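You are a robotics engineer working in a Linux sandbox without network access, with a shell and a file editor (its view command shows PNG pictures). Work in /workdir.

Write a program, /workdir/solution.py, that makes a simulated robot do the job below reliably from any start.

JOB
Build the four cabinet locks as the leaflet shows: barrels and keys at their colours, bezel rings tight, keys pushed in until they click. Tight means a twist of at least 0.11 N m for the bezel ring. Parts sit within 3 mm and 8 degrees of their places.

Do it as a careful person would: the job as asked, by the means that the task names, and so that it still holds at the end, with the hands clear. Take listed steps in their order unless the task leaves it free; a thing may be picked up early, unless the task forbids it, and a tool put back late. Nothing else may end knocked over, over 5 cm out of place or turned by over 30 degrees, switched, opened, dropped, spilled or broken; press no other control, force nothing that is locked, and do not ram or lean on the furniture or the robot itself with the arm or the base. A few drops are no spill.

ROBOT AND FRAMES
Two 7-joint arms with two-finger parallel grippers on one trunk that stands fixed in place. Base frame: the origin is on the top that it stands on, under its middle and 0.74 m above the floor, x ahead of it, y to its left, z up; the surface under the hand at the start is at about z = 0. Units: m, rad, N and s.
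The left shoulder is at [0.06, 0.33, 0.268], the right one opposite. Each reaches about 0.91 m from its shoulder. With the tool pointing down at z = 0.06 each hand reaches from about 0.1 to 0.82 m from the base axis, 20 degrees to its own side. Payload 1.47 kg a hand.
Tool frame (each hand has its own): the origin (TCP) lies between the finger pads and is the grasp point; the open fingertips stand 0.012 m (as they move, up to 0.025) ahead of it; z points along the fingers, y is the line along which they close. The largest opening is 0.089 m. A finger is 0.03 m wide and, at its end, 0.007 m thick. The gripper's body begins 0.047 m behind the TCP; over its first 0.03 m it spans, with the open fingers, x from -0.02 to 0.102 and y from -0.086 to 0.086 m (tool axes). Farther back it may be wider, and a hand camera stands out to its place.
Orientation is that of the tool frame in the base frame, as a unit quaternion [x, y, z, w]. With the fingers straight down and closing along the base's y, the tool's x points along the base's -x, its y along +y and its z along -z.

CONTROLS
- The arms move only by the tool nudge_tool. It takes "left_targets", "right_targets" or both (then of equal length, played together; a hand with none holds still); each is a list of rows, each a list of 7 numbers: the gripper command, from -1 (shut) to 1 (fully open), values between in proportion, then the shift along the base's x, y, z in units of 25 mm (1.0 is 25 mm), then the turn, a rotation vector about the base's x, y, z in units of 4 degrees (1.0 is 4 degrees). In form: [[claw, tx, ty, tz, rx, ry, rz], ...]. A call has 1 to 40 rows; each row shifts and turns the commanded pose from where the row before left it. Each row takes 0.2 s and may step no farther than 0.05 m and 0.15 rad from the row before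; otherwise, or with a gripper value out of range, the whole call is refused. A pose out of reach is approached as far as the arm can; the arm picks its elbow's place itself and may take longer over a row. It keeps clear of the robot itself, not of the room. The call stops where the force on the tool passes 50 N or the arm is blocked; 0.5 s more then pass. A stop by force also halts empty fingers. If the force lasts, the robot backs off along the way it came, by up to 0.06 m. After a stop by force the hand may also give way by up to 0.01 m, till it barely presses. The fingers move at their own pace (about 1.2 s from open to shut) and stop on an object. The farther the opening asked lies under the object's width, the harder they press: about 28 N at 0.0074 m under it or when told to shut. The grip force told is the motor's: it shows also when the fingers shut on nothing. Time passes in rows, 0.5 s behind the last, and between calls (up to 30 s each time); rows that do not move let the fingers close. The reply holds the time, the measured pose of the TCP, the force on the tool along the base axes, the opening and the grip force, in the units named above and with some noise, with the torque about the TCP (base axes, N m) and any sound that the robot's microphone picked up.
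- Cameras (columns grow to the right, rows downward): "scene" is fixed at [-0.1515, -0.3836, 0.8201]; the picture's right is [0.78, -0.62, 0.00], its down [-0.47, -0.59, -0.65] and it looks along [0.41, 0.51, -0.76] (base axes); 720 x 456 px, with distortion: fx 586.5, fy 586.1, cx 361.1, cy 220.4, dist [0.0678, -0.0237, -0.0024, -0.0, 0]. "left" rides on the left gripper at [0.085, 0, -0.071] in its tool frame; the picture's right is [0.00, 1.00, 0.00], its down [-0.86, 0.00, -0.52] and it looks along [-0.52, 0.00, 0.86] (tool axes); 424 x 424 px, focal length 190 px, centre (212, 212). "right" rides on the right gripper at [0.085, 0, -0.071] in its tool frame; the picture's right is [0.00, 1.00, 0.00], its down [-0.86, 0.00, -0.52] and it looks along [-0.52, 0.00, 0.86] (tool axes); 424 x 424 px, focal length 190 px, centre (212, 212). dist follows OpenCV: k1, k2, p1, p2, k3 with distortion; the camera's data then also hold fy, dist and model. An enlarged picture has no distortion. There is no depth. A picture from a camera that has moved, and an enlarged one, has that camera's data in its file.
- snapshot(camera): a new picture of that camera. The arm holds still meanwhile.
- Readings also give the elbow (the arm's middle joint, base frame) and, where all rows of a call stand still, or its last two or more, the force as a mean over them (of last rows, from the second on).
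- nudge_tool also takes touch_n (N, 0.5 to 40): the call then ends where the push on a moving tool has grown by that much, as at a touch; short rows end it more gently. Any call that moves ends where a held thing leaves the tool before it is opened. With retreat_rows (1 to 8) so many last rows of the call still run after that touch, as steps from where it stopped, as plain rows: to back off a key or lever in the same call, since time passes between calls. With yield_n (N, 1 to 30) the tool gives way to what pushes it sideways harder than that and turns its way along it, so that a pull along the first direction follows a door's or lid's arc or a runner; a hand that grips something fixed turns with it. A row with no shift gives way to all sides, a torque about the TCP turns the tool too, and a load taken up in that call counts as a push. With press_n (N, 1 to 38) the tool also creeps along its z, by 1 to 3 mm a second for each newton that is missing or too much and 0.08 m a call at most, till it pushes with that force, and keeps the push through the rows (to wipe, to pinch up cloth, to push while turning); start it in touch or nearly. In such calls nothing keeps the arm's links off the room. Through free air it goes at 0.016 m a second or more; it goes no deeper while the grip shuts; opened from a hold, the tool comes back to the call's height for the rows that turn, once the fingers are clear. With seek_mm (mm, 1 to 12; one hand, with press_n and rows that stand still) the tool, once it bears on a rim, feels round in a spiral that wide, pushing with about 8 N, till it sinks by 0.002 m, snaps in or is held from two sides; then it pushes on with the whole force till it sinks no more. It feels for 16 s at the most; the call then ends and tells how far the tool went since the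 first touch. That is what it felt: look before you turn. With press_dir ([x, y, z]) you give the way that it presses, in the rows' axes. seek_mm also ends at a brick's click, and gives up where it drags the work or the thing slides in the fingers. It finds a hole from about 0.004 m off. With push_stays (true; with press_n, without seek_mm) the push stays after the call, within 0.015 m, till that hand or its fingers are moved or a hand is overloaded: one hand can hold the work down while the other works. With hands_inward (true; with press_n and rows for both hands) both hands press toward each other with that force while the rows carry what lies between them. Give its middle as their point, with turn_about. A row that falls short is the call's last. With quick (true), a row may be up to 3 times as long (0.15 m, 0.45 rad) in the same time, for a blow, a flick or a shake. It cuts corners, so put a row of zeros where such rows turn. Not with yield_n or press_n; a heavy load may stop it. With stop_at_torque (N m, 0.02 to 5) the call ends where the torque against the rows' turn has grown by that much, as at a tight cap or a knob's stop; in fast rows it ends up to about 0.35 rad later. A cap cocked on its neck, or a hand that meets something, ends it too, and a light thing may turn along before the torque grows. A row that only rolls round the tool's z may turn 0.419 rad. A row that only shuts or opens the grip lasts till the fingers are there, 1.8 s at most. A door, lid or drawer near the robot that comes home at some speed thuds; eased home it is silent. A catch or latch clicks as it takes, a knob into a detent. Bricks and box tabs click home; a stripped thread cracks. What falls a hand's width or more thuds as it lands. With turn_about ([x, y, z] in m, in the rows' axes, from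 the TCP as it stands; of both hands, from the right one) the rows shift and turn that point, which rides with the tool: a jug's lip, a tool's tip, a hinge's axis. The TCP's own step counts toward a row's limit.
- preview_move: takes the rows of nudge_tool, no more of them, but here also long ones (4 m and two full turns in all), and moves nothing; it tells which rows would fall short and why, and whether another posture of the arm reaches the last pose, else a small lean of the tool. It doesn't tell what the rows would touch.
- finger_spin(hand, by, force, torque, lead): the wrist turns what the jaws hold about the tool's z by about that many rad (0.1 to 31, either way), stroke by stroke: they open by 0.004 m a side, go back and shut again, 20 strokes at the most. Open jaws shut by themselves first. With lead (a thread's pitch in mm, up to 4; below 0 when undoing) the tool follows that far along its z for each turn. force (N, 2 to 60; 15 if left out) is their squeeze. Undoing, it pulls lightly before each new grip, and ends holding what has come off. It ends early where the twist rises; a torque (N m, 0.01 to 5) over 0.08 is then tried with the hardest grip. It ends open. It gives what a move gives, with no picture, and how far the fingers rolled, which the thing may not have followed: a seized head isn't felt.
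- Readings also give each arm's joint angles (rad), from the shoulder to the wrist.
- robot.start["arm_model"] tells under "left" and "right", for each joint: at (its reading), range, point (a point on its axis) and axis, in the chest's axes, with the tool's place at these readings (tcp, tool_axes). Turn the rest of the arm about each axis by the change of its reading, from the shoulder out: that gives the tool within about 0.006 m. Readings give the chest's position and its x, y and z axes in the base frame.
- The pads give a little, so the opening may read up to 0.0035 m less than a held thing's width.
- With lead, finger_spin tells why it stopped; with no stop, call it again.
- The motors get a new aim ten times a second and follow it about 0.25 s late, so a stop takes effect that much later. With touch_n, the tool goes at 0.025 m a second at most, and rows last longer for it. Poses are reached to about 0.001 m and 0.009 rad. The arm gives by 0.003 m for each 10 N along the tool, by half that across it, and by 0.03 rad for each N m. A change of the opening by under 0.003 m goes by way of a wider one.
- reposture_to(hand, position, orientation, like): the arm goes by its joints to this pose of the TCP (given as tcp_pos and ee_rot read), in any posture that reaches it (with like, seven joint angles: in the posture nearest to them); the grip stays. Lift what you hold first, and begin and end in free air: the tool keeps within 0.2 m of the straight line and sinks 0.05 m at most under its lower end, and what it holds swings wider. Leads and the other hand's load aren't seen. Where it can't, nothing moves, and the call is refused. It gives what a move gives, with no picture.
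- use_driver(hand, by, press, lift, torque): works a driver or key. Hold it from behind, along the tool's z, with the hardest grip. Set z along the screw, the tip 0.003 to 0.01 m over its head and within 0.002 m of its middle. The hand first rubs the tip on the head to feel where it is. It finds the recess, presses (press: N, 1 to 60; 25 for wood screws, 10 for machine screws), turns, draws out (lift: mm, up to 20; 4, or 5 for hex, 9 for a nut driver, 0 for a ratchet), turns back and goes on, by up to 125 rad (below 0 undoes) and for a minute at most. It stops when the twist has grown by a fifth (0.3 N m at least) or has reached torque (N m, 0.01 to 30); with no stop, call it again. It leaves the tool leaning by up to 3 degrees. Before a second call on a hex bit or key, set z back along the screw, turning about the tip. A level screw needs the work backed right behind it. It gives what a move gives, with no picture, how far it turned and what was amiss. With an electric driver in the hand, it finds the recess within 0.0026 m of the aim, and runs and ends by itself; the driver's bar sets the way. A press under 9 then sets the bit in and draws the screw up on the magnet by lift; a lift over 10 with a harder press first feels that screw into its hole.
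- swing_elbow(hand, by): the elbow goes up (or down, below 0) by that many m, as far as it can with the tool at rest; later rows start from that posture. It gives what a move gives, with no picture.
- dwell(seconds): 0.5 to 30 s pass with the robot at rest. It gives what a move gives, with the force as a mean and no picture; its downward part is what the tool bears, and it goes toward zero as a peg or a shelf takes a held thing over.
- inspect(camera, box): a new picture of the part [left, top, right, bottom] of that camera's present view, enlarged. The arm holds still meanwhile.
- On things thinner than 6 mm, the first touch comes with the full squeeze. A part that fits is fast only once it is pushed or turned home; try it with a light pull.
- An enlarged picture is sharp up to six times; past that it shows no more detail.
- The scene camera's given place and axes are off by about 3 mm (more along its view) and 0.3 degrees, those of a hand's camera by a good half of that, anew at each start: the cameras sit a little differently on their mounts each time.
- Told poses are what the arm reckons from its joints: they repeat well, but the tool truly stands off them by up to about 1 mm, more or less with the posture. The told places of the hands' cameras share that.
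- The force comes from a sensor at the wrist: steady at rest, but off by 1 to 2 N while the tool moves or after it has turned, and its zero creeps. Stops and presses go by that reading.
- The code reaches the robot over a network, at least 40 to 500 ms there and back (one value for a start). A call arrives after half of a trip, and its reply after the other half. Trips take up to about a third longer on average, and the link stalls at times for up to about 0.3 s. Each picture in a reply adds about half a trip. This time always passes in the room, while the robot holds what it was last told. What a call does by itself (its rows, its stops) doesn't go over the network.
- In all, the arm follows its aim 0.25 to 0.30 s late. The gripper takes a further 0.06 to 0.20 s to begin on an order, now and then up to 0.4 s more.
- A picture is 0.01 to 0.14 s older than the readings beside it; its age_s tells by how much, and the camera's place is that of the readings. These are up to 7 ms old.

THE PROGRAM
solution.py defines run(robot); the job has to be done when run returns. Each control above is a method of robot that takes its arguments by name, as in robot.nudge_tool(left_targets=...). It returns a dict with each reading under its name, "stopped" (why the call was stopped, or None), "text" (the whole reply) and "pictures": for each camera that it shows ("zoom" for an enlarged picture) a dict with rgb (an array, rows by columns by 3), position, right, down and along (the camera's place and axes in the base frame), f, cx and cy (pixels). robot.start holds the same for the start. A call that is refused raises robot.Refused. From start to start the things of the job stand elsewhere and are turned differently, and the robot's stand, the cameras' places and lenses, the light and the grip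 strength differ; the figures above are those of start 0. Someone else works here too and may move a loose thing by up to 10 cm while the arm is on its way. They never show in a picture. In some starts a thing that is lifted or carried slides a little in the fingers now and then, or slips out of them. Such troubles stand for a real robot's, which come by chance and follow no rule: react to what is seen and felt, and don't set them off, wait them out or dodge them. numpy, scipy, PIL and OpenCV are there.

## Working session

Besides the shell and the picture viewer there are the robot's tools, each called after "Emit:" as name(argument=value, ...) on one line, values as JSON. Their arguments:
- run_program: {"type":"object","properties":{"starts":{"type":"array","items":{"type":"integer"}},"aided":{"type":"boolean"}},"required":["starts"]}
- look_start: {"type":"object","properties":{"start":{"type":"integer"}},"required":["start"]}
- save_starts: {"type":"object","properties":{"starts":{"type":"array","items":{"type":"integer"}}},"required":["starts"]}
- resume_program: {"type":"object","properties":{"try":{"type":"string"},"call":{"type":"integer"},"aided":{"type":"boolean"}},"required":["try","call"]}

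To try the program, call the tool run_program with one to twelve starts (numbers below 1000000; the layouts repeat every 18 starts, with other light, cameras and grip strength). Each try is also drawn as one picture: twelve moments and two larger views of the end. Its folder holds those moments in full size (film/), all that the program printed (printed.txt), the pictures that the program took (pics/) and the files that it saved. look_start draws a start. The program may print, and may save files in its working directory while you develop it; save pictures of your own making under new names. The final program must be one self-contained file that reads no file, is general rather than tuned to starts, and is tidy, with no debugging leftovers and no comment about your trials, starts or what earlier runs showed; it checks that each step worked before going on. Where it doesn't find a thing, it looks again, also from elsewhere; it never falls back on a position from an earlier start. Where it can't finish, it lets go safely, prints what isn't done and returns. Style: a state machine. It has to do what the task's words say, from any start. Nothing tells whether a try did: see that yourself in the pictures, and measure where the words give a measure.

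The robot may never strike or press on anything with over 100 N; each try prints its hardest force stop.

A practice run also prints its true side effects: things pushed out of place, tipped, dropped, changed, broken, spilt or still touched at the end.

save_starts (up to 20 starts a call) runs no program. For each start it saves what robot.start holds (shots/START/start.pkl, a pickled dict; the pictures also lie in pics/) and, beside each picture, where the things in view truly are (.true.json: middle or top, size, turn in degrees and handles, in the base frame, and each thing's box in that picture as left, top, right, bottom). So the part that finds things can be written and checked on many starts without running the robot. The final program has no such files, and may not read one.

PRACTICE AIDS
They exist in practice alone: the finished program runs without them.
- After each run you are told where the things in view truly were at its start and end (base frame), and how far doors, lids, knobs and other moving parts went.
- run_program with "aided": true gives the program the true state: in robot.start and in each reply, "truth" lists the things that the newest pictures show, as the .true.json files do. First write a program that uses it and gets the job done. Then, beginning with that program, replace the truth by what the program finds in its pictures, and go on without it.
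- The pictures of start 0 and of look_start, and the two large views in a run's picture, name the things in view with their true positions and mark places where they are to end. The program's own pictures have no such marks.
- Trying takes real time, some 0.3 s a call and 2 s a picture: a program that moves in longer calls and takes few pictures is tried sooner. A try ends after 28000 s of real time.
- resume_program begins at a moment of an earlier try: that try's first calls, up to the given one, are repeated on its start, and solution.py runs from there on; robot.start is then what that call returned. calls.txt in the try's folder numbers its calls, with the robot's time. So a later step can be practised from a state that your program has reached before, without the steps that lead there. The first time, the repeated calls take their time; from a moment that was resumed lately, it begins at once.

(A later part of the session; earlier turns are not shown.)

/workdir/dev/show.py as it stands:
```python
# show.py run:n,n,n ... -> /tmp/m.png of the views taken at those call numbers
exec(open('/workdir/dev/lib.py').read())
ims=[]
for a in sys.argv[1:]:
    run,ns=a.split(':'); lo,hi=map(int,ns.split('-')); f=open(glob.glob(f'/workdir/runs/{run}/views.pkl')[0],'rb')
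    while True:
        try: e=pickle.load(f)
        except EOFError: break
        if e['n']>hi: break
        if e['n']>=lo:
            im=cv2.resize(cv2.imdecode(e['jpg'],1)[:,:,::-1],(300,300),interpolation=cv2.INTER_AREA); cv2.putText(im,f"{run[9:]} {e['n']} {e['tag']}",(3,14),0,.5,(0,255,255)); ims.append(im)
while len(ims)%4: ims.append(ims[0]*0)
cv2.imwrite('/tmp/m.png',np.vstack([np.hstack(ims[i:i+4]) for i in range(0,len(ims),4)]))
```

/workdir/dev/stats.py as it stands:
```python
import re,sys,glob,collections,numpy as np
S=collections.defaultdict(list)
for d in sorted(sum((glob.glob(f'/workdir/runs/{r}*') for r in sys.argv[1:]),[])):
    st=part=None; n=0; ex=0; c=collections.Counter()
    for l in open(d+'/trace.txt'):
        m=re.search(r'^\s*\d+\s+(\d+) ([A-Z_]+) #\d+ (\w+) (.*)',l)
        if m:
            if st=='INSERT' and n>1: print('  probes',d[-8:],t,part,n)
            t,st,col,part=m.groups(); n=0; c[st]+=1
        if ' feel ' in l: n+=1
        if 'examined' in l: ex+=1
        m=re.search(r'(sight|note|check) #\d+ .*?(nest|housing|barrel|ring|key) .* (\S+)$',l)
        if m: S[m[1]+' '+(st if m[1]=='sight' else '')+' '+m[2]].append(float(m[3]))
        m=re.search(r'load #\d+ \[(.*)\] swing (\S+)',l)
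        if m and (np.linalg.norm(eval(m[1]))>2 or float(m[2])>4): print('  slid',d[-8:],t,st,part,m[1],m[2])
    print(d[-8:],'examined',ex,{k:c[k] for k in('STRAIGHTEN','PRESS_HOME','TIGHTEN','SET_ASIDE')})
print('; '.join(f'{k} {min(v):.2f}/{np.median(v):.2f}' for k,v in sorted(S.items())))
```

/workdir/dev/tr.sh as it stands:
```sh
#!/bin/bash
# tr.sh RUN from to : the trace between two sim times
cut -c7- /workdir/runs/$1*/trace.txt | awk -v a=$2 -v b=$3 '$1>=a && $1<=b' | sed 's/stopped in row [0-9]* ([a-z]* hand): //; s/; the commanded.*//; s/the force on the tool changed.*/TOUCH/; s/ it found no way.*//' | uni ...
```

Emit:
run_program(starts=[126,128,130,133,135,138,140,141])

```text
start 126: the program ran to its end; ended at 1360 s after 853 calls; force stops 0; side effects: none; picture: runs/032_start126/film.png
truly, at the start (base frame, m): lock housing middle [0.098, 0.161, 0.018], turned 153.0 degrees; red barrel middle [0.432, -0.04, 0.017], turned 6.0 degrees; lock housing middle [0.128, 0.055, 0.018], turned -35.0 degrees; yellow barrel middle [0.267, -0.17, 0.025], turned -22.0 degrees; lock housing middle [0.302, 0.39, 0.018], turned 40.0 degrees; green barrel middle [0.475, 0.038, 0.017], turned -180.0 degrees; lock housing middle [0.466, 0.094, 0.018], turned 85.0 degrees; blue barrel middle [0.311, -0.059, 0.027], turned 39.0 degrees; bezel ring middle [0.216, 0.306, 0.015], turned -115.0 degrees; red key middle [0.299, -0.216, 0.033], turned -90.0 degrees; bezel ring middle [0.329, 0.27, 0.015], turned 171.0 degrees; yellow key middle [0.407, -0.216, 0.033], turned -90.0 degrees; bezel ring middle [0.352, 0.147, 0.012], turned -161.0 degrees; green key middle [0.245, -0.216, 0.033], turned -90.0 degrees; bezel ring middle [0.396,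 0.301, 0.015], turned 33.0 degrees; blue key middle [0.353, -0.216, 0.033], turned -90.0 degrees
truly, at the end (base frame, m): lock housing middle [0.296, 0.02, 0.028], turned 86.0 degrees; red barrel middle [0.295, 0.132, 0.032], turned 89.0 degrees; lock housing middle [0.296, 0.132, 0.028], turned -92.0 degrees; yellow barrel middle [0.296, 0.076, 0.032], turned 88.0 degrees; lock housing middle [0.296, -0.035, 0.028], turned 86.0 degrees; green barrel middle [0.296, 0.02, 0.032], turned 90.0 degrees; lock housing middle [0.296, 0.077, 0.028], turned 88.0 degrees; blue barrel middle [0.296, -0.036, 0.032], turned 91.0 degrees; bezel ring middle [0.296, 0.02, 0.045], turned -154.0 degrees; red key middle [0.296, 0.132, 0.049], turned -90.0 degrees; bezel ring middle [0.296, 0.077, 0.045], turned 136.0 degrees; yellow key middle [0.296, 0.076, 0.049], turned -91.0 degrees; bezel ring middle [0.296, 0.132, 0.045], turned -179.0 degrees; green key middle [0.297, 0.02, 0.049], turned -90.0 degrees; bezel ring middle [0.296, -0.035, 0.045], turned -13.0 degrees; blue key middle [0.297, -0.036, 0.049], turned -90.0 degrees

start 128: the program ran to its end; ended at 1475 s after 899 calls; force stops 0; side effects: none; picture: runs/032_start128/film.png
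truly, at the start (base frame, m): lock housing middle [0.357, 0.109, 0.018], turned -5.0 degrees; red barrel middle [0.336, -0.085, 0.017], turned 74.0 degrees; lock housing middle [0.153, 0.163, 0.018], turned 21.0 degrees; yellow barrel middle [0.21, -0.124, 0.025], turned 106.0 degrees; lock housing middle [0.328, 0.002, 0.013], turned 90.0 degrees; green barrel middle [0.384, -0.078, 0.017], turned -57.0 degrees; lock housing middle [0.127, -0.01, 0.018], turned 48.0 degrees; blue barrel middle [0.249, -0.157, 0.025], turned -90.0 degrees; bezel ring middle [0.065, 0.134, 0.007], turned 144.0 degrees; red key middle [0.249, -0.216, 0.033], turned -90.0 degrees; bezel ring middle [0.329, 0.248, 0.015], turned -40.0 degrees; yellow key middle [0.357, -0.216, 0.033], turned -90.0 degrees; bezel ring middle [0.272, 0.384, 0.007], turned 122.0 degrees; green key middle [0.195, -0.216, 0.033], turned -90.0 degrees; bezel ring middle [0.388, 0.306, 0.015], turned 160.0 degrees; blue key middle [0.303, -0.216, 0.033], turned -90.0 degrees
truly, at the end (base frame, m): lock housing middle [0.246, 0.076, 0.028], turned 87.0 degrees; red barrel middle [0.246, 0.132, 0.032], turned 89.0 degrees; lock housing middle [0.246, 0.132, 0.028], turned 86.0 degrees; lock housing middle [0.246, -0.036, 0.028], turned -94.0 degrees; green barrel middle [0.246, 0.019, 0.032], turned 88.0 degrees; lock housing middle [0.246, 0.02, 0.028], turned 86.0 degrees; blue barrel middle [0.246, -0.036, 0.032], turned -94.0 degrees; bezel ring middle [0.246, 0.076, 0.045], turned 103.0 degrees; red key middle [0.247, 0.132, 0.049], turned -91.0 degrees; bezel ring middle [0.246, 0.132, 0.045], turned -65.0 degrees; yellow key middle [0.247, 0.076, 0.049], turned -94.0 degrees; bezel ring middle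 [0.246, -0.036, 0.045], turned 59.0 degrees; green key middle [0.247, 0.019, 0.049], turned -90.0 degrees; bezel ring middle [0.246, 0.02, 0.045], turned 104.0 degrees; blue key middle [0.246, -0.036, 0.049], turned -93.0 degrees; cabinet lock leaflet middle [0.562, 0.136, 0.133], turned -90.0 degrees

start 130: the program ran to its end; ended at 1600 s after 836 calls; force stops 0; side effects: none; picture: runs/032_start130/film.png
truly, at the start (base frame, m): lock housing middle [0.189, -0.053, 0.018], turned -32.0 degrees; red barrel middle [0.376, -0.108, 0.017], turned -1.0 degrees; lock housing middle [0.423, 0.122, 0.018], turned 125.0 degrees; yellow barrel middle [0.129, -0.086, 0.017], turned -110.0 degrees; lock housing middle [0.113, 0.147, 0.018], turned 145.0 degrees; green barrel middle [0.467, -0.23, 0.007], turned -74.0 degrees; lock housing middle [0.126, 0.045, 0.018], turned -96.0 degrees; blue barrel middle [0.336, -0.211, 0.025], turned 47.0 degrees; bezel ring middle [0.202, 0.212, 0.011], turned 93.0 degrees; red key middle [0.299, -0.266, 0.033], turned -90.0 degrees; bezel ring middle [0.309, 0.21, 0.015], turned -39.0 degrees; yellow key middle [0.407, -0.266, 0.033], turned -90.0 degrees; bezel ring middle [0.353, 0.263, 0.015], turned -90.0 degrees; green key middle [0.245, -0.266, 0.033], turned -90.0 degrees; bezel ring middle [0.373, 0.214, 0.015], turned 36.0 degrees; blue key middle [0.353, -0.266, 0.033], turned -90.0 degrees
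truly, at the end (base frame, m): lock housing middle [0.296, 0.082, 0.028], turned -93.0 degrees; red barrel middle [0.296, 0.082, 0.032], turned 88.0 degrees; lock housing middle [0.296, 0.026, 0.028], turned 87.0 degrees; lock housing middle [0.296, -0.086, 0.028], turned 86.0 degrees; green barrel middle [0.296, -0.031, 0.032], turned -92.0 degrees; lock housing middle [0.296, -0.03, 0.028], turned -94.0 degrees; blue barrel middle [0.296, -0.085, 0.032], turned 90.0 degrees; bezel ring middle [0.296, -0.03, 0.045], turned -32.0 degrees; red key middle [0.297, 0.082, 0.049], turned -93.0 degrees; bezel ring middle [0.296, 0.082, 0.045], turned -60.0 degrees; yellow key middle [0.297, 0.027, 0.049], turned -90.0 degrees; bezel ring middle [0.296, -0.086, 0.045], turned -118.0 degrees; green key middle [0.297, -0.031, 0.049], turned -92.0 degrees; bezel ring middle [0.296, 0.026, 0.045], turned 7.0 degrees; blue key middle [0.296, -0.085, 0.049], turned -90.0 degrees; cabinet lock leaflet middle [0.592, -0.077, 0.133], turned -82.0 degrees

start 133: the program ran to its end; ended at 1339 s after 849 calls; force stops 0; side effects: none; picture: runs/032_start133/film.png
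truly, at the start (base frame, m): lock housing middle [0.448, -0.049, 0.018], turned -100.0 degrees; red barrel middle [0.32, -0.223, 0.027], turned -154.0 degrees; yellow barrel middle [0.245, -0.331, 0.025], turned -150.0 degrees; lock housing middle [0.485, 0.169, 0.018], turned -128.0 degrees; green barrel middle [0.456, -0.311, 0.017], turned -171.0 degrees; lock housing middle [0.296, -0.102, 0.028], turned 51.0 degrees; blue barrel middle [0.368, -0.202, 0.017], turned 80.0 degrees; bezel ring middle [0.209, 0.198, 0.011], turned -4.0 degrees; red key middle [0.299, -0.366, 0.033], turned -90.0 degrees; bezel ring middle [0.269, 0.166, 0.015], turned 97.0 degrees; yellow key middle [0.407, -0.366, 0.033], turned -90.0 degrees; bezel ring middle [0.38, -0.003, 0.007], turned 89.0 degrees; green key middle [0.245, -0.366, 0.033], turned -90.0 degrees; bezel ring middle [0.45, 0.014, 0.007], turned 101.0 degrees; blue key middle [0.353, -0.366, 0.033], turned -90.0 degrees; cabinet lock leaflet middle [0.593, -0.116, 0.133], turned -93.0 degrees
truly, at the end (base frame, m): lock housing middle [0.296, -0.074, 0.028], turned -94.0 degrees; red barrel middle [0.296, -0.018, 0.032], turned -92.0 degrees; lock housing middle [0.296, -0.13, 0.028], turned 87.0 degrees; lock housing middle [0.296, -0.186, 0.028], turned -94.0 degrees; green barrel middle [0.296, -0.13, 0.032], turned -90.0 degrees; lock housing middle [0.296, -0.018, 0.028], turned -93.0 degrees; blue barrel middle [0.296, -0.186, 0.032], turned 90.0 degrees; bezel ring middle [0.296, -0.186, 0.045], turned 68.0 degrees; red key middle [0.297, -0.019, 0.049], turned -92.0 degrees; bezel ring middle [0.296, -0.13, 0.045], turned 60.0 degrees; yellow key middle [0.297, -0.074, 0.049], turned -90.0 degrees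; bezel ring middle [0.296, -0.018, 0.045], turned 98.0 degrees; green key middle [0.297, -0.13, 0.049], turned -90.0 degrees; bezel ring middle [0.296, -0.074, 0.045], turned 91.0 degrees; blue key middle [0.297, -0.186, 0.049], turned -90.0 degrees; cabinet lock leaflet middle [0.593, -0.116, 0.133], turned -93.0 degrees

start 135: the program ran to its end; ended at 1632 s after 748 calls; force stops 0; side effects: none; picture: runs/032_start135/film.png
truly, at the start (base frame, m): lock housing middle [0.538, 0.144, 0.018], turned 154.0 degrees; red barrel middle [0.353, -0.257, 0.025], turned -90.0 degrees; lock housing middle [0.263, 0.09, 0.015], turned -136.0 degrees; yellow barrel middle [0.19, -0.09, 0.017], turned -21.0 degrees; lock housing middle [0.206, 0.053, 0.018], turned 175.0 degrees; green barrel middle [0.368, -0.202, 0.017], turned -179.0 degrees; lock housing middle [0.148, 0.044, 0.018], turned 150.0 degrees; blue barrel middle [0.196, -0.124, 0.017], turned -102.0 degrees; bezel ring middle [0.157, 0.225, 0.007], turned 50.0 degrees; red key middle [0.299, -0.316, 0.033], turned -90.0 degrees; bezel ring middle [0.264, 0.315, 0.007], turned -24.0 degrees; yellow key middle [0.407, -0.316, 0.033], turned -90.0 degrees; bezel ring middle [0.274, 0.191, 0.015], turned -140.0 degrees; green key middle [0.245, -0.316, 0.033], turned -90.0 degrees; bezel ring middle [0.339, 0.301, 0.007], turned 94.0 degrees; blue key middle [0.353, -0.316, 0.033], turned -90.0 degrees
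truly, at the end (base frame, m): lock housing middle [0.296, -0.136, 0.028], turned 88.0 degrees; red barrel middle [0.296, 0.032, 0.032], turned -92.0 degrees; lock housing middle [0.296, 0.032, 0.028], turned 87.0 degrees; yellow barrel middle [0.296, -0.024, 0.032], turned -92.0 degrees; lock housing middle [0.296, -0.024, 0.028], turned 86.0 degrees; green barrel middle [0.296, -0.08, 0.032], turned -91.0 degrees; lock housing middle [0.296, -0.08, 0.028], turned 87.0 degrees; blue barrel middle [0.296, -0.136, 0.032], turned -92.0 degrees; bezel ring middle [0.296, -0.08, 0.045], turned 147.0 degrees; red key middle [0.297, 0.032, 0.049], turned -91.0 degrees; bezel ring middle [0.296, -0.136, 0.045], turned -88.0 degrees; yellow key middle [0.297, -0.024, 0.049], turned -92.0 degrees; bezel ring middle [0.296, 0.032, 0.045], turned -156.0 degrees; green key middle [0.297, -0.08, 0.049], turned -91.0 degrees; bezel ring middle [0.296, -0.024, 0.045], turned 40.0 degrees; blue key middle [0.296, -0.136, 0.049], turned -93.0 degrees

start 138: the program ran to its end; ended at 1275 s after 779 calls; force stops 0; side effects: none; picture: runs/032_start138/film.png
truly, at the start (base frame, m): lock housing middle [0.354, 0.036, 0.018], turned 55.0 degrees; red barrel middle [0.336, -0.213, 0.025], turned -134.0 degrees; lock housing middle [0.078, 0.015, 0.018], turned 111.0 degrees; yellow barrel middle [0.219, -0.121, 0.017], turned 106.0 degrees; lock housing middle [0.077, 0.217, 0.018], turned -147.0 degrees; green barrel middle [0.373, -0.202, 0.025], turned -14.0 degrees; lock housing middle [0.153, -0.034, 0.018], turned -42.0 degrees; blue barrel middle [0.318, -0.152, 0.007], turned 0.0 degrees; bezel ring middle [0.14, 0.1, 0.007], turned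 -26.0 degrees; red key middle [0.299, -0.266, 0.033], turned -90.0 degrees; bezel ring middle [0.395, 0.246, 0.015], turned 116.0 degrees; yellow key middle [0.407, -0.266, 0.033], turned -90.0 degrees; bezel ring middle [0.422, 0.103, 0.007], turned 134.0 degrees; green key middle [0.245, -0.266, 0.033], turned -90.0 degrees; bezel ring middle [0.416, 0.186, 0.015], turned 14.0 degrees; blue key middle [0.353, -0.266, 0.033], turned -90.0 degrees
truly, at the end (base frame, m): lock housing middle [0.296, 0.082, 0.028], turned 86.0 degrees; red barrel middle [0.296, 0.081, 0.032], turned -90.0 degrees; lock housing middle [0.296, -0.03, 0.028], turned -92.0 degrees; yellow barrel middle [0.296, 0.027, 0.032], turned 91.0 degrees; lock housing middle [0.296, -0.085, 0.028], turned -92.0 degrees; green barrel middle [0.296, -0.03, 0.032], turned 87.0 degrees; lock housing middle [0.296, 0.026, 0.028], turned 88.0 degrees; blue barrel middle [0.296, -0.085, 0.032], turned -90.0 degrees; bezel ring middle [0.296, 0.026, 0.045], turned -63.0 degrees; red key middle [0.297, 0.081, 0.049], turned -90.0 degrees; bezel ring middle [0.296, -0.085, 0.045], turned 68.0 degrees; yellow key middle [0.296, 0.027, 0.049], turned -90.0 degrees; bezel ring middle [0.296, 0.082, 0.045], turned 132.0 degrees; green key middle [0.297, -0.03, 0.049], turned -91.0 degrees; bezel ring middle [0.296, -0.03, 0.045], turned -19.0 degrees; blue key middle [0.297, -0.085, 0.049], turned -91.0 degrees

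start 140: the program ran to its end; ended at 1320 s after 802 calls; force stops 0; side effects: none; picture: runs/032_start140/film.png
truly, at the start (base frame, m): lock housing middle [0.445, -0.119, 0.018], turned 100.0 degrees; red barrel middle [0.384, -0.176, 0.017], turned -2.0 degrees; lock housing middle [0.254, -0.165, 0.028], turned 113.0 degrees; yellow barrel middle [0.226, -0.232, 0.017], turned 115.0 degrees; lock housing middle [0.308, 0.117, 0.026], turned 58.0 degrees; green barrel middle [0.472, -0.365, 0.017], turned 91.0 degrees; lock housing middle [0.394, 0.157, 0.026], turned 133.0 degrees; blue barrel middle [0.175, -0.239, 0.017], turned -104.0 degrees; bezel ring middle [0.152, 0.064, 0.007], turned 6.0 degrees; red key middle [0.299, -0.366, 0.033], turned -90.0 degrees; bezel ring middle [0.164, 0.231, 0.007], turned 11.0 degrees; yellow key middle [0.407, -0.366, 0.033], turned -90.0 degrees; bezel ring middle [0.267, 0.284, 0.007], turned -130.0 degrees; green key middle [0.245, -0.366, 0.033], turned -90.0 degrees; bezel ring middle [0.45, 0.203, 0.011], turned 95.0 degrees; blue key middle [0.353, -0.366, 0.033], turned -90.0 degrees
truly, at the end (base frame, m): lock housing middle [0.296, -0.13, 0.028], turned 86.0 degrees; red barrel middle [0.296, -0.018, 0.032], turned 90.0 degrees; lock housing middle [0.296, -0.074, 0.028], turned 88.0 degrees; green barrel middle [0.296, -0.13, 0.032], turned 90.0 degrees; lock housing middle [0.296, -0.185, 0.028], turned 86.0 degrees; blue barrel middle [0.296, -0.185, 0.032], turned -91.0 degrees; bezel ring middle [0.296, -0.018, 0.045], turned 25.0 degrees; red key middle [0.297, -0.018, 0.049], turned -90.0 degrees; bezel ring middle [0.296, -0.13, 0.045], turned -36.0 degrees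; yellow key middle [0.296, -0.074, 0.049], turned -92.0 degrees; bezel ring middle [0.296, -0.185, 0.045], turned 176.0 degrees; green key middle [0.297, -0.13, 0.049], turned -90.0 degrees; bezel ring middle [0.296, -0.074, 0.045], turned 16.0 degrees; blue key middle [0.297, -0.185, 0.049], turned -90.0 degrees; cabinet lock leaflet middle [0.61, -0.067, 0.133], turned -96.0 degrees; grease tin middle [0.326, -0.845, 0.01], turned -90.0 degrees

start 141: the program ran to its end; ended at 1412 s after 835 calls; force stops 0; side effects: none; picture: runs/032_start141/film.png
truly, at the start (base frame, m): lock housing middle [0.341, 0.12, 0.018], turned 43.0 degrees; red barrel middle [0.353, -0.104, 0.017], turned -171.0 degrees; lock housing middle [0.308, 0.371, 0.018], turned 176.0 degrees; lock housing middle [0.021, 0.224, 0.018], turned -111.0 degrees; green barrel middle [0.405, -0.161, 0.017], turned 164.0 degrees; lock housing middle [0.351, 0.059, 0.018], turned 67.0 degrees; blue barrel middle [0.271, -0.211, 0.025], turned -63.0 degrees; bezel ring middle [0.148, 0.183, 0.011], turned -63.0 degrees; red key middle [0.249, -0.266, 0.033], turned -90.0 degrees; yellow key middle [0.357, -0.266, 0.033], turned -90.0 degrees; bezel ring middle [0.43, 0.302, 0.007], turned -22.0 degrees; green key middle [0.195, -0.266, 0.033], turned -90.0 degrees; bezel ring middle [0.375, 0.304, 0.012], turned -20.0 degrees; blue key middle [0.303, -0.266, 0.033], turned -90.0 degrees; cabinet lock leaflet middle [0.575, -0.017, 0.133], turned -91.0 degrees
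truly, at the end (base frame, m): lock housing middle [0.246, 0.082, 0.028], turned -94.0 degrees; red barrel middle [0.246, 0.081, 0.032], turned 86.0 degrees; lock housing middle [0.246, -0.03, 0.028], turned 86.0 degrees; lock housing middle [0.246, -0.086, 0.028], turned -93.0 degrees; green barrel middle [0.246, -0.03, 0.032], turned 85.0 degrees; lock housing middle [0.246, 0.026, 0.028], turned 87.0 degrees; blue barrel middle [0.246, -0.086, 0.032], turned -93.0 degrees; bezel ring middle [0.246, 0.026, 0.045], turned 174.0 degrees; bezel ring middle [0.246, -0.086, 0.045], turned -86.0 degrees; green key middle [0.247, -0.03, 0.049], turned -94.0 degrees; bezel ring middle [0.246, -0.03, 0.045], turned -132.0 degrees; blue key middle [0.247, -0.086, 0.049], turned -92.0 degrees; cabinet lock leaflet middle [0.575, -0.017, 0.133], turned -91.0 degrees
```

```bash
cd /workdir; cat dev/sum.sh; dev/sum.sh 032 | cut -c1-150; python dev/stats.py 032 | cut -c1-170; grep -E "check.*key" runs/032_start141/trace.txt
```

```text
#!/bin/bash
# short summary of traces of a run
for d in /workdir/runs/$1*; do echo "== $(basename $d) layout $(( ${d##*start} % 18 )) refused $(grep -c REFUSED $d/trace.txt) aside $(grep -c SET_ASIDE $d/trace.txt)"; grep -E "MISHAP|END|[a-z]Error|heard: [^s]" $d/trace.txt | grep -v "too many" | cut -c7-170 | sed 's/stopped in row [0-9]* ([a-z]* hand): //; s/; the commanded.*//' | uniq -f1 -c | cut -c6-130 | head -${2:-14}; grep -v CRASH $d/printed.txt; done
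== 032_start126 layout 0 refused 0 aside 1
 1   387 MISHAP the fingers missed the housing
 1  1360 END mishaps 1 cpu 86 MB 280 [4, 4, 4, 4]
== 032_start128 layout 2 refused 1 aside 3
 1   304 MISHAP the housing is no longer in the fingers
 1   509 MISHAP the right hand was stopped: the held thing left the tool
 1   947 MISHAP the bezel ring is no longer in the fingers
 1  1475 END mishaps 3 cpu 180 MB 279 [4, 4, 4, 4]
== 032_start130 layout 4 refused 3 aside 2
 1  1600 END mishaps 0 cpu 96 MB 281 [4, 4, 4, 4]
== 032_start133 layout 7 refused 1 aside 1
 1   338 MISHAP the housing is no longer in the fingers
 1  1339 END mishaps 1 cpu 93 MB 279 [4, 4, 4, 4]
== 032_start135 layout 9 refused 2 aside 0
 1   950 MISHAP the fingers missed the bezel ring
 1  1632 END mishaps 1 cpu 117 MB 277 [4, 4, 4, 4]
== 032_start138 layout 12 refused 0 aside 1
 1  1275 END mishaps 0 cpu 97 MB 280 [4, 4, 4, 4]
== 032_start140 layout 14 refused 0 aside 0
 1   378 MISHAP the fingers missed the housing
 1  1320 END mishaps 1 cpu 87 MB 279 [4, 4, 4, 4]
== 032_start141 layout 15 refused 2 aside 0
 1   438 MISHAP the housing does not sit in its place
 1  1412 END mishaps 1 cpu 101 MB 279 [4, 4, 4, 4]
start126 examined 19 {'STRAIGHTEN': 6, 'PRESS_HOME': 0, 'TIGHTEN': 4, 'SET_ASIDE': 1}
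  slid start128 979 INSERT bezel ring -2.1, -0.2, -0.6 0.6
start128 examined 24 {'STRAIGHTEN': 1, 'PRESS_HOME': 0, 'TIGHTEN': 4, 'SET_ASIDE': 3}
start130 examined 18 {'STRAIGHTEN': 4, 'PRESS_HOME': 0, 'TIGHTEN': 4, 'SET_ASIDE': 2}
  slid start133 1162 INSERT yellow key -1.2, -0.2, 5.2 0.1
start133 examined 18 {'STRAIGHTEN': 5, 'PRESS_HOME': 0, 'TIGHTEN': 4, 'SET_ASIDE': 1}
start135 examined 18 {'STRAIGHTEN': 1, 'PRESS_HOME': 0, 'TIGHTEN': 4, 'SET_ASIDE': 0}
start138 examined 17 {'STRAIGHTEN': 3, 'PRESS_HOME': 0, 'TIGHTEN': 4, 'SET_ASIDE': 1}
start140 examined 18 {'STRAIGHTEN': 4, 'PRESS_HOME': 0, 'TIGHTEN': 4, 'SET_ASIDE': 0}
  probes start141 393 housing 4
start141 examined 17 {'STRAIGHTEN': 3, 'PRESS_HOME': 1, 'TIGHTEN': 4, 'SET_ASIDE': 0}
check  barrel 0.70/0.77; check  housing 0.00/0.86; check  key 0.63/0.82; check  ring 0.85/0.88; note  barrel 0.62/0.79; note  housing 0.58/0.80; note  key 0.54/0.59; note
 1688  1277   check #728 red key [0.8, -0.5, -0.2] tilt 0.3 yaw -2.9 0.84
 1738  1313   check #758 yellow key [0.1, -0.1, 0.6] tilt 1.9 yaw -3.1 0.86
 1796  1348   check #787 green key [0.4, -0.1, 1.9] tilt 2.3 yaw -4.9 0.83
 1826  1368   check #803 green key [0.3, -0.5, 0.7] tilt 0.4 yaw -4.2 0.80
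 1877  1403   check #832 blue key [0.2, 0.2, -0.1] tilt 1.7 yaw -2.6 0.82
```

View /workdir/runs/032_start141/film.png

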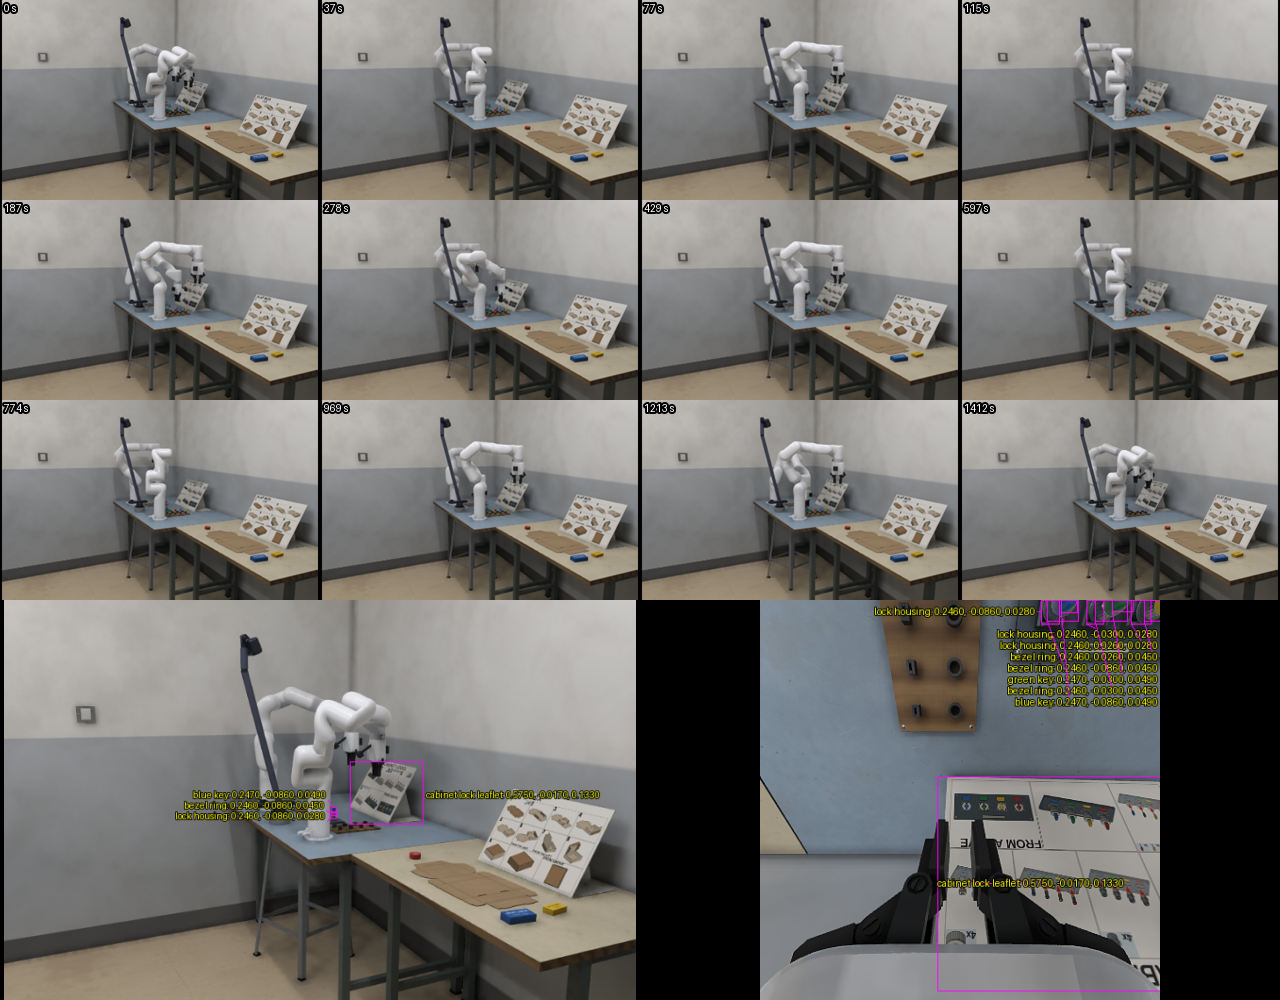

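```bash
cd /workdir && python dev/stats.py 032 | tail -1; dev/tr.sh 032_start141 355 480 | cut -c1-140 | grep -v -E "  !|landed"; for s in 126:370:440 140:360:420; do IFS=: read a b c <<< $s; echo; dev/tr.sh 032_start$a $b $c | grep -E "grasp|sight|feel|shut|MISH|note" | cut -c1-110 | head -8; done; timeout 100 python dev/show.py 032_start141:724-728 032_start141:754-758 032_start141:799-803 032_start141:828-832 032_start141:292-330
```

```text
check  barrel 0.70/0.77; check  housing 0.00/0.86; check  key 0.63/0.82; check  ring 0.85/0.88; note  barrel 0.62/0.79; note  housing 0.58/0.80; note  key 0.54/0.59; note  ring 0.82/0.90; sight INSERT barrel 0.64/0.78; sight INSERT housing 0.71/0.86; sight INSERT nest 0.81/0.86; sight INSERT ring 0.79/0.86; sight PICK barrel 0.69/0.81; sight PICK housing 0.69/0.84; sight PICK key 0.56/0.62; sight PICK ring 0.82/0.88; sight STRAIGHTEN barrel 0.71/0.79; sight STRAIGHTEN key 0.83/0.84; sight TIGHTEN ring 0.80/0.86
  355   fit_spin 0.72 yaw -22.8
  355   load #230 [-0.7, -0.1, 0.1] swing 0.0 True
  357 INSERT #232 yellow housing
  358   fit_spin 0.74 yaw -1.7
  358   load #234 [0.1, 0.0, -0.1] swing 0.0 True
  359   sight #236 nest [0.2, 0.3, 0.0] 0.91
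  364   feel #238 left 2.9 off [0.0, -0.5] F [-2.2, 3.4, 8.8] w 20.7
  367 CHECK #241 yellow housing
  374   check #247 housing [0.2, -0.3, 0.5] tilt 0.4 yaw -5.5 0.80
  374 PICK #247 green housing
  379   grasp left [25.1, 215.4, 49.5] tilt 150.0 yaw -66.5 held [8.0, 0.0, 32.4] tilt 150.0 yaw 63.4 q [1.43, -0.55, 0.04, 2.87, 0.18, 1.34
  381   sight #253 housing [-0.2, -0.2, 0.0] 0.69
  385   feel #255 left 0.1 off [-0.0, 0.4] F [-0.4, -0.2, 0.2] w 30.0
  386   shut 20.7 F [0.1, -0.4, 0.6]
  388 CARRY #258 green housing
  390   fit_spin 0.84 yaw -14.1
  390   load #260 [-0.3, -0.1, -0.1] swing 0.1 True
  393 INSERT #263 green housing
  394   fit_spin 0.71 yaw -0.6
  394   load #265 [0.0, 0.0, -0.0] swing 0.3 True
  396   sight #267 nest [0.6, -0.5, -0.0] 0.91
  400   feel #269 left 10.6 off [0.8, -1.1] F [1.2, -0.6, -0.2] w 20.7
  404   feel #272 left 11.0 off [1.2, -1.2] F [1.2, 0.0, 1.1] w 20.7
  409   feel #275 left 9.3 off [3.8, -3.0] F [0.2, 0.6, -0.2] w 20.7
  414   feel #278 left 5.4 off [7.6, -6.1] F [4.4, -2.8, 8.5] w 20.7
  417 CHECK #281 green housing
  424   check #287 housing [7.0, -2.3, -16.9] tilt 1.6 yaw 2.5 0.07
  430   check #290 housing [5.0, -7.9, -1.9] tilt 4.7 yaw -1.9 0.00
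  438   check #294 housing [9.6, -9.6, 0.8] tilt 0.8 yaw 1.3 0.10
  438 MISHAP the housing does not sit in its place
  438 RECOVER #294 green housing
  449   note #301 housing [251.5, -34.2, 32.3] tilt 36.9 yaw -49.8 0.74
  449   examined #301 [246.2, -30.0, 27.5]
  449 SEARCH #301 green housing
  449 PICK #301 blue housing
  459   grasp right [262.0, -46.6, 53.9] tilt 143.1 yaw 130.2 held [0.0, 0.0, 27.0] tilt 180.0 yaw 180.0 q [0.5, -0.14, -0.02, 2.59, 0.76, 1
  460   sight #305 housing [0.4, -0.0, 0.0] 0.83
  464   feel #307 left -0.6 off [0.2, 0.1] F [0.0, -0.2, 0.0] w 30.0
  466   shut 20.7 F [-0.8, -0.1, 0.7]
  469 CARRY #310 blue housing
  470   fit_spin 0.56 yaw 3.5
  470   load #312 [0.1, 0.3, -0.0] swing 1.1 True
  473 INSERT #314 blue housing
  474   fit_spin 0.61 yaw -2.5
  474   load #316 [-0.1, -0.1, 0.1] swing 0.2 True
  475   sight #318 nest [-0.3, 0.2, -0.0] 0.85
  480   feel #320 left 3.5 off [0.3, 0.0] F [-1.6, -2.1, 8.0] w 20.7

  377   note #288 blue barrel [370.9, -20.0, 17.0] tilt 0.0 yaw 173.5 0.79
  380   grasp left [302.3, 389.7, 44.5] tilt 180.0 yaw 0.1 held [0.0, -0.0, 27.0] tilt 180.0 yaw 120.0 q [-0.2
  382   sight #293 housing [0.3, 0.2, -0.0] 0.85
  386   feel #295 left -0.8 off [0.1, 0.5] F [0.1, 0.0, -0.1] w 29.6
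  387   shut 0.0 F [-0.1, 0.0, 0.1]
  387 MISHAP the fingers missed the housing
  413   note #313 housing [397.2, 377.3, 17.5] tilt 0.0 yaw -104.9 0.78
  414   grasp left [397.2, 377.3, 44.5] tilt 180.0 yaw -74.9 held [-0.0, 0.0, 27.0] tilt 180.0 yaw 30.0 q [-0.

  373   grasp left [394.5, 157.4, 52.5] tilt 180.0 yaw -62.2 held [0.0, 0.0, 27.0] tilt 180.0 yaw 60.0 q [0.48
  374   sight #272 housing [-0.1, -0.3, 0.0] 0.84
  377   feel #274 left -0.7 off [-0.1, 0.0] F [-0.1, -0.1, 0.1] w 29.5
  378   shut 0.0 F [0.0, -0.2, 0.1]
  378 MISHAP the fingers missed the housing
  406   note #293 housing [337.3, 137.1, 25.5] tilt 0.0 yaw -125.8 0.89
  408   grasp right [337.3, 137.1, 52.5] tilt 180.0 yaw 24.2 held [0.0, 0.0, 27.0] tilt 180.0 yaw 150.0 q [1.0
  409   sight #297 housing [-0.4, -0.0, 0.0] 0.90
```

View /tmp/m.png

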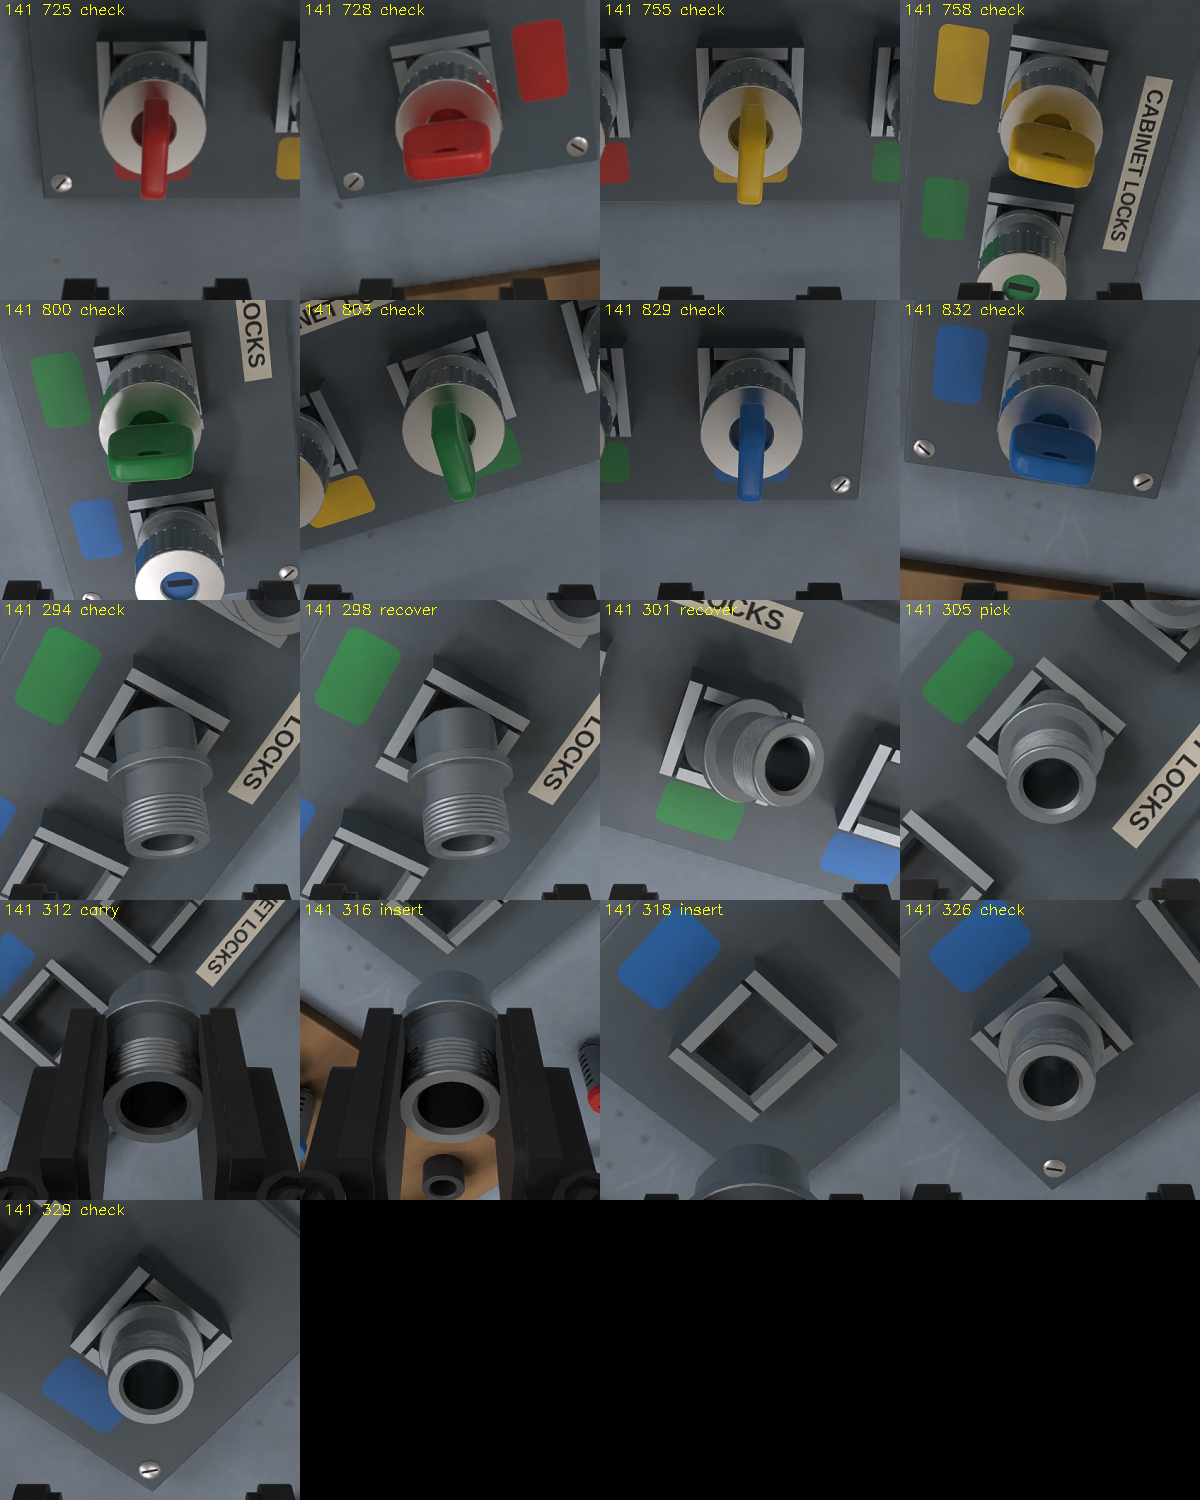

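```bash
cd /workdir && awk '$2>=388 && $2<=418' runs/032_start141/trace.txt | cut -c7-260; grep -c landed runs/032_*/trace.txt; grep -h landed runs/032_*/trace.txt | awk -F'[][,]' '{d=sqrt($2*$2+$3*$3); if(d>1.2) print}' | head -30
```

```text
  388 CARRY #258 green housing
  390   fit_spin 0.84 yaw -14.1
  390   load #260 [-0.3, -0.1, -0.1] swing 0.1 True
  393 INSERT #263 green housing
  394   fit_spin 0.71 yaw -0.6
  394   load #265 [0.0, 0.0, -0.0] swing 0.3 True
  396   sight #267 nest [0.6, -0.5, -0.0] 0.91
  400   ! 269 nudge_tool stopped in row 9 (left hand): the force on the tool changed by as much as was asked; the commanded pose now lies on the row's line, as far along as the tool got 
  400   feel #269 left 10.6 off [0.8, -1.1] F [1.2, -0.6, -0.2] w 20.7
  404   ! 272 nudge_tool stopped in row 10 (left hand): the force on the tool changed by as much as was asked; the commanded pose now lies on the row's line, as far along as the tool got 
  404   feel #272 left 11.0 off [1.2, -1.2] F [1.2, 0.0, 1.1] w 20.7
  409   ! 275 nudge_tool stopped in row 10 (left hand): the force on the tool changed by as much as was asked; the commanded pose now lies on the row's line, as far along as the tool got 
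  409   feel #275 left 9.3 off [3.8, -3.0] F [0.2, 0.6, -0.2] w 20.7
  410   landed off [3.8, -3.2, 0.4]
  411   landed off [3.2, -2.8, -0.5]
  414   feel #278 left 5.4 off [7.6, -6.1] F [4.4, -2.8, 8.5] w 20.7
  417   landed off [4.0, -2.3, 0.1]
  417 CHECK #281 green housing
runs/032_start126/trace.txt:3
runs/032_start128/trace.txt:3
runs/032_start130/trace.txt:2
runs/032_start133/trace.txt:2
runs/032_start135/trace.txt:2
runs/032_start138/trace.txt:5
runs/032_start140/trace.txt:0
runs/032_start141/trace.txt:3
 1232   926   landed off [0.6, 1.2, 0.2]
  573   410   landed off [3.8, -3.2, 0.4]
  575   411   landed off [3.2, -2.8, -0.5]
  584   417   landed off [4.0, -2.3, 0.1]
```

```bash
cd /workdir && grep -E "^ *(26[89]|27[0-8])\b" runs/032_start141/calls.txt | cut -c1-260; cat > solution.py <<'E'
def run(robot):
    print(robot.start['text'])
E
```

```text
268 397.4 s nudge_tool
269 399.8 s nudge_tool
270 400.6 s nudge_tool
271 401.7 s nudge_tool
272 404.2 s nudge_tool
273 405.0 s nudge_tool
274 406.3 s nudge_tool
275 408.9 s nudge_tool
276 409.8 s nudge_tool
277 410.8 s nudge_tool
278 413.5 s nudge_tool
```

Emit:
resume_program(try="032_start141", call=275)

```text
start 141: the program ran to its end; ended at 409 s after 0 calls; force stops 0; side effects: cl housing is still touched; picture: runs/033_start141/film.png
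truly, at the start (base frame, m): lock housing middle [0.341, 0.12, 0.018], turned 43.0 degrees; red barrel middle [0.353, -0.104, 0.017], turned -171.0 degrees; lock housing middle [0.308, 0.371, 0.018], turned 176.0 degrees; lock housing middle [0.021, 0.224, 0.018], turned -111.0 degrees; green barrel middle [0.405, -0.161, 0.017], turned 164.0 degrees; lock housing middle [0.351, 0.059, 0.018], turned 67.0 degrees; blue barrel middle [0.271, -0.211, 0.025], turned -63.0 degrees; bezel ring middle [0.148, 0.183, 0.011], turned -63.0 degrees; red key middle [0.249, -0.266, 0.033], turned -90.0 degrees; yellow key middle [0.357, -0.266, 0.033], turned -90.0 degrees; bezel ring middle [0.43, 0.302, 0.007], turned -22.0 degrees; green key middle [0.195, -0.266, 0.033], turned -90.0 degrees; bezel ring middle [0.375, 0.304, 0.012], turned -20.0 degrees; blue key middle [0.303, -0.266, 0.033], turned -90.0 degrees; cabinet lock leaflet middle [0.575, -0.017, 0.133], turned -91.0 degrees
truly, at the end (base frame, m): lock housing middle [0.246, 0.082, 0.028], turned -90.0 degrees; red barrel middle [0.353, -0.104, 0.017], turned -171.0 degrees; lock housing middle [0.308, 0.371, 0.018], turned 176.0 degrees; yellow barrel middle [0.083, -0.217, 0.017], turned 42.0 degrees; green barrel middle [0.405, -0.161, 0.017], turned 164.0 degrees; lock housing middle [0.246, 0.026, 0.028], turned 91.0 degrees; blue barrel middle [0.271, -0.211, 0.025], turned -63.0 degrees; bezel ring middle [0.148, 0.183, 0.011], turned -63.0 degrees; red key middle [0.249, -0.266, 0.033], turned -90.0 degrees; yellow key middle [0.357, -0.266, 0.033], turned -90.0 degrees; bezel ring middle [0.43, 0.302, 0.007], turned -22.0 degrees; green key middle [0.195, -0.266, 0.033], turned -90.0 degrees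; bezel ring middle [0.375, 0.304, 0.012], turned -20.0 degrees; blue key middle [0.303, -0.266, 0.033], turned -90.0 degrees; cabinet lock leaflet middle [0.575, -0.017, 0.133], turned -91.0 degrees; steel stool middle [0.15, 0.05, -0.415], turned 110.0 degrees
time_s: 408.9
left_tcp_pos: [0.2568, -0.0408, 0.0657]
left_ee_rot: [0.886, -0.385, -0.234, -0.106]
left_contact_force: [0.2, 0.6, -0.2]
left_torque: [-0.08, -0.04, 0.03]
left_grip_width: 0.0207
left_grip_force: 27.8
left_joint angles: [1.0, 0.463, 0.033, 1.901, 0.087, 1.29, 0.169]
left_elbow: [0.154, 0.1789, 0.5068]
right_tcp_pos: [0.3104, -0.5298, 0.348]
right_ee_rot: [0.966, 0.259, 0.001, 0.0]
right_contact_force: [0.0, -0.4, 0.0]
right_torque: [0.06, 0.0, -0.01]
right_grip_width: 0.03
right_grip_force: 0.0
right_joint angles: [-0.637, -0.534, -0.026, 2.19, -0.012, 1.484, -1.183]
right_elbow: [-0.0242, -0.269, 0.5468]
left joints allow a turn about the tool's z of: [4.014, -3.316]
chest position: [0.0, -0.0001, 0.268]
chest axes: [[1.0, 0.0, 0.0], [0.0, 1.0, 0.0], [0.0, 0.0, 1.0]]
stopped in row 10 (left hand): the force on the tool changed by as much as was asked; the commanded pose now lies on the row's line, as far along as the tool got
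```

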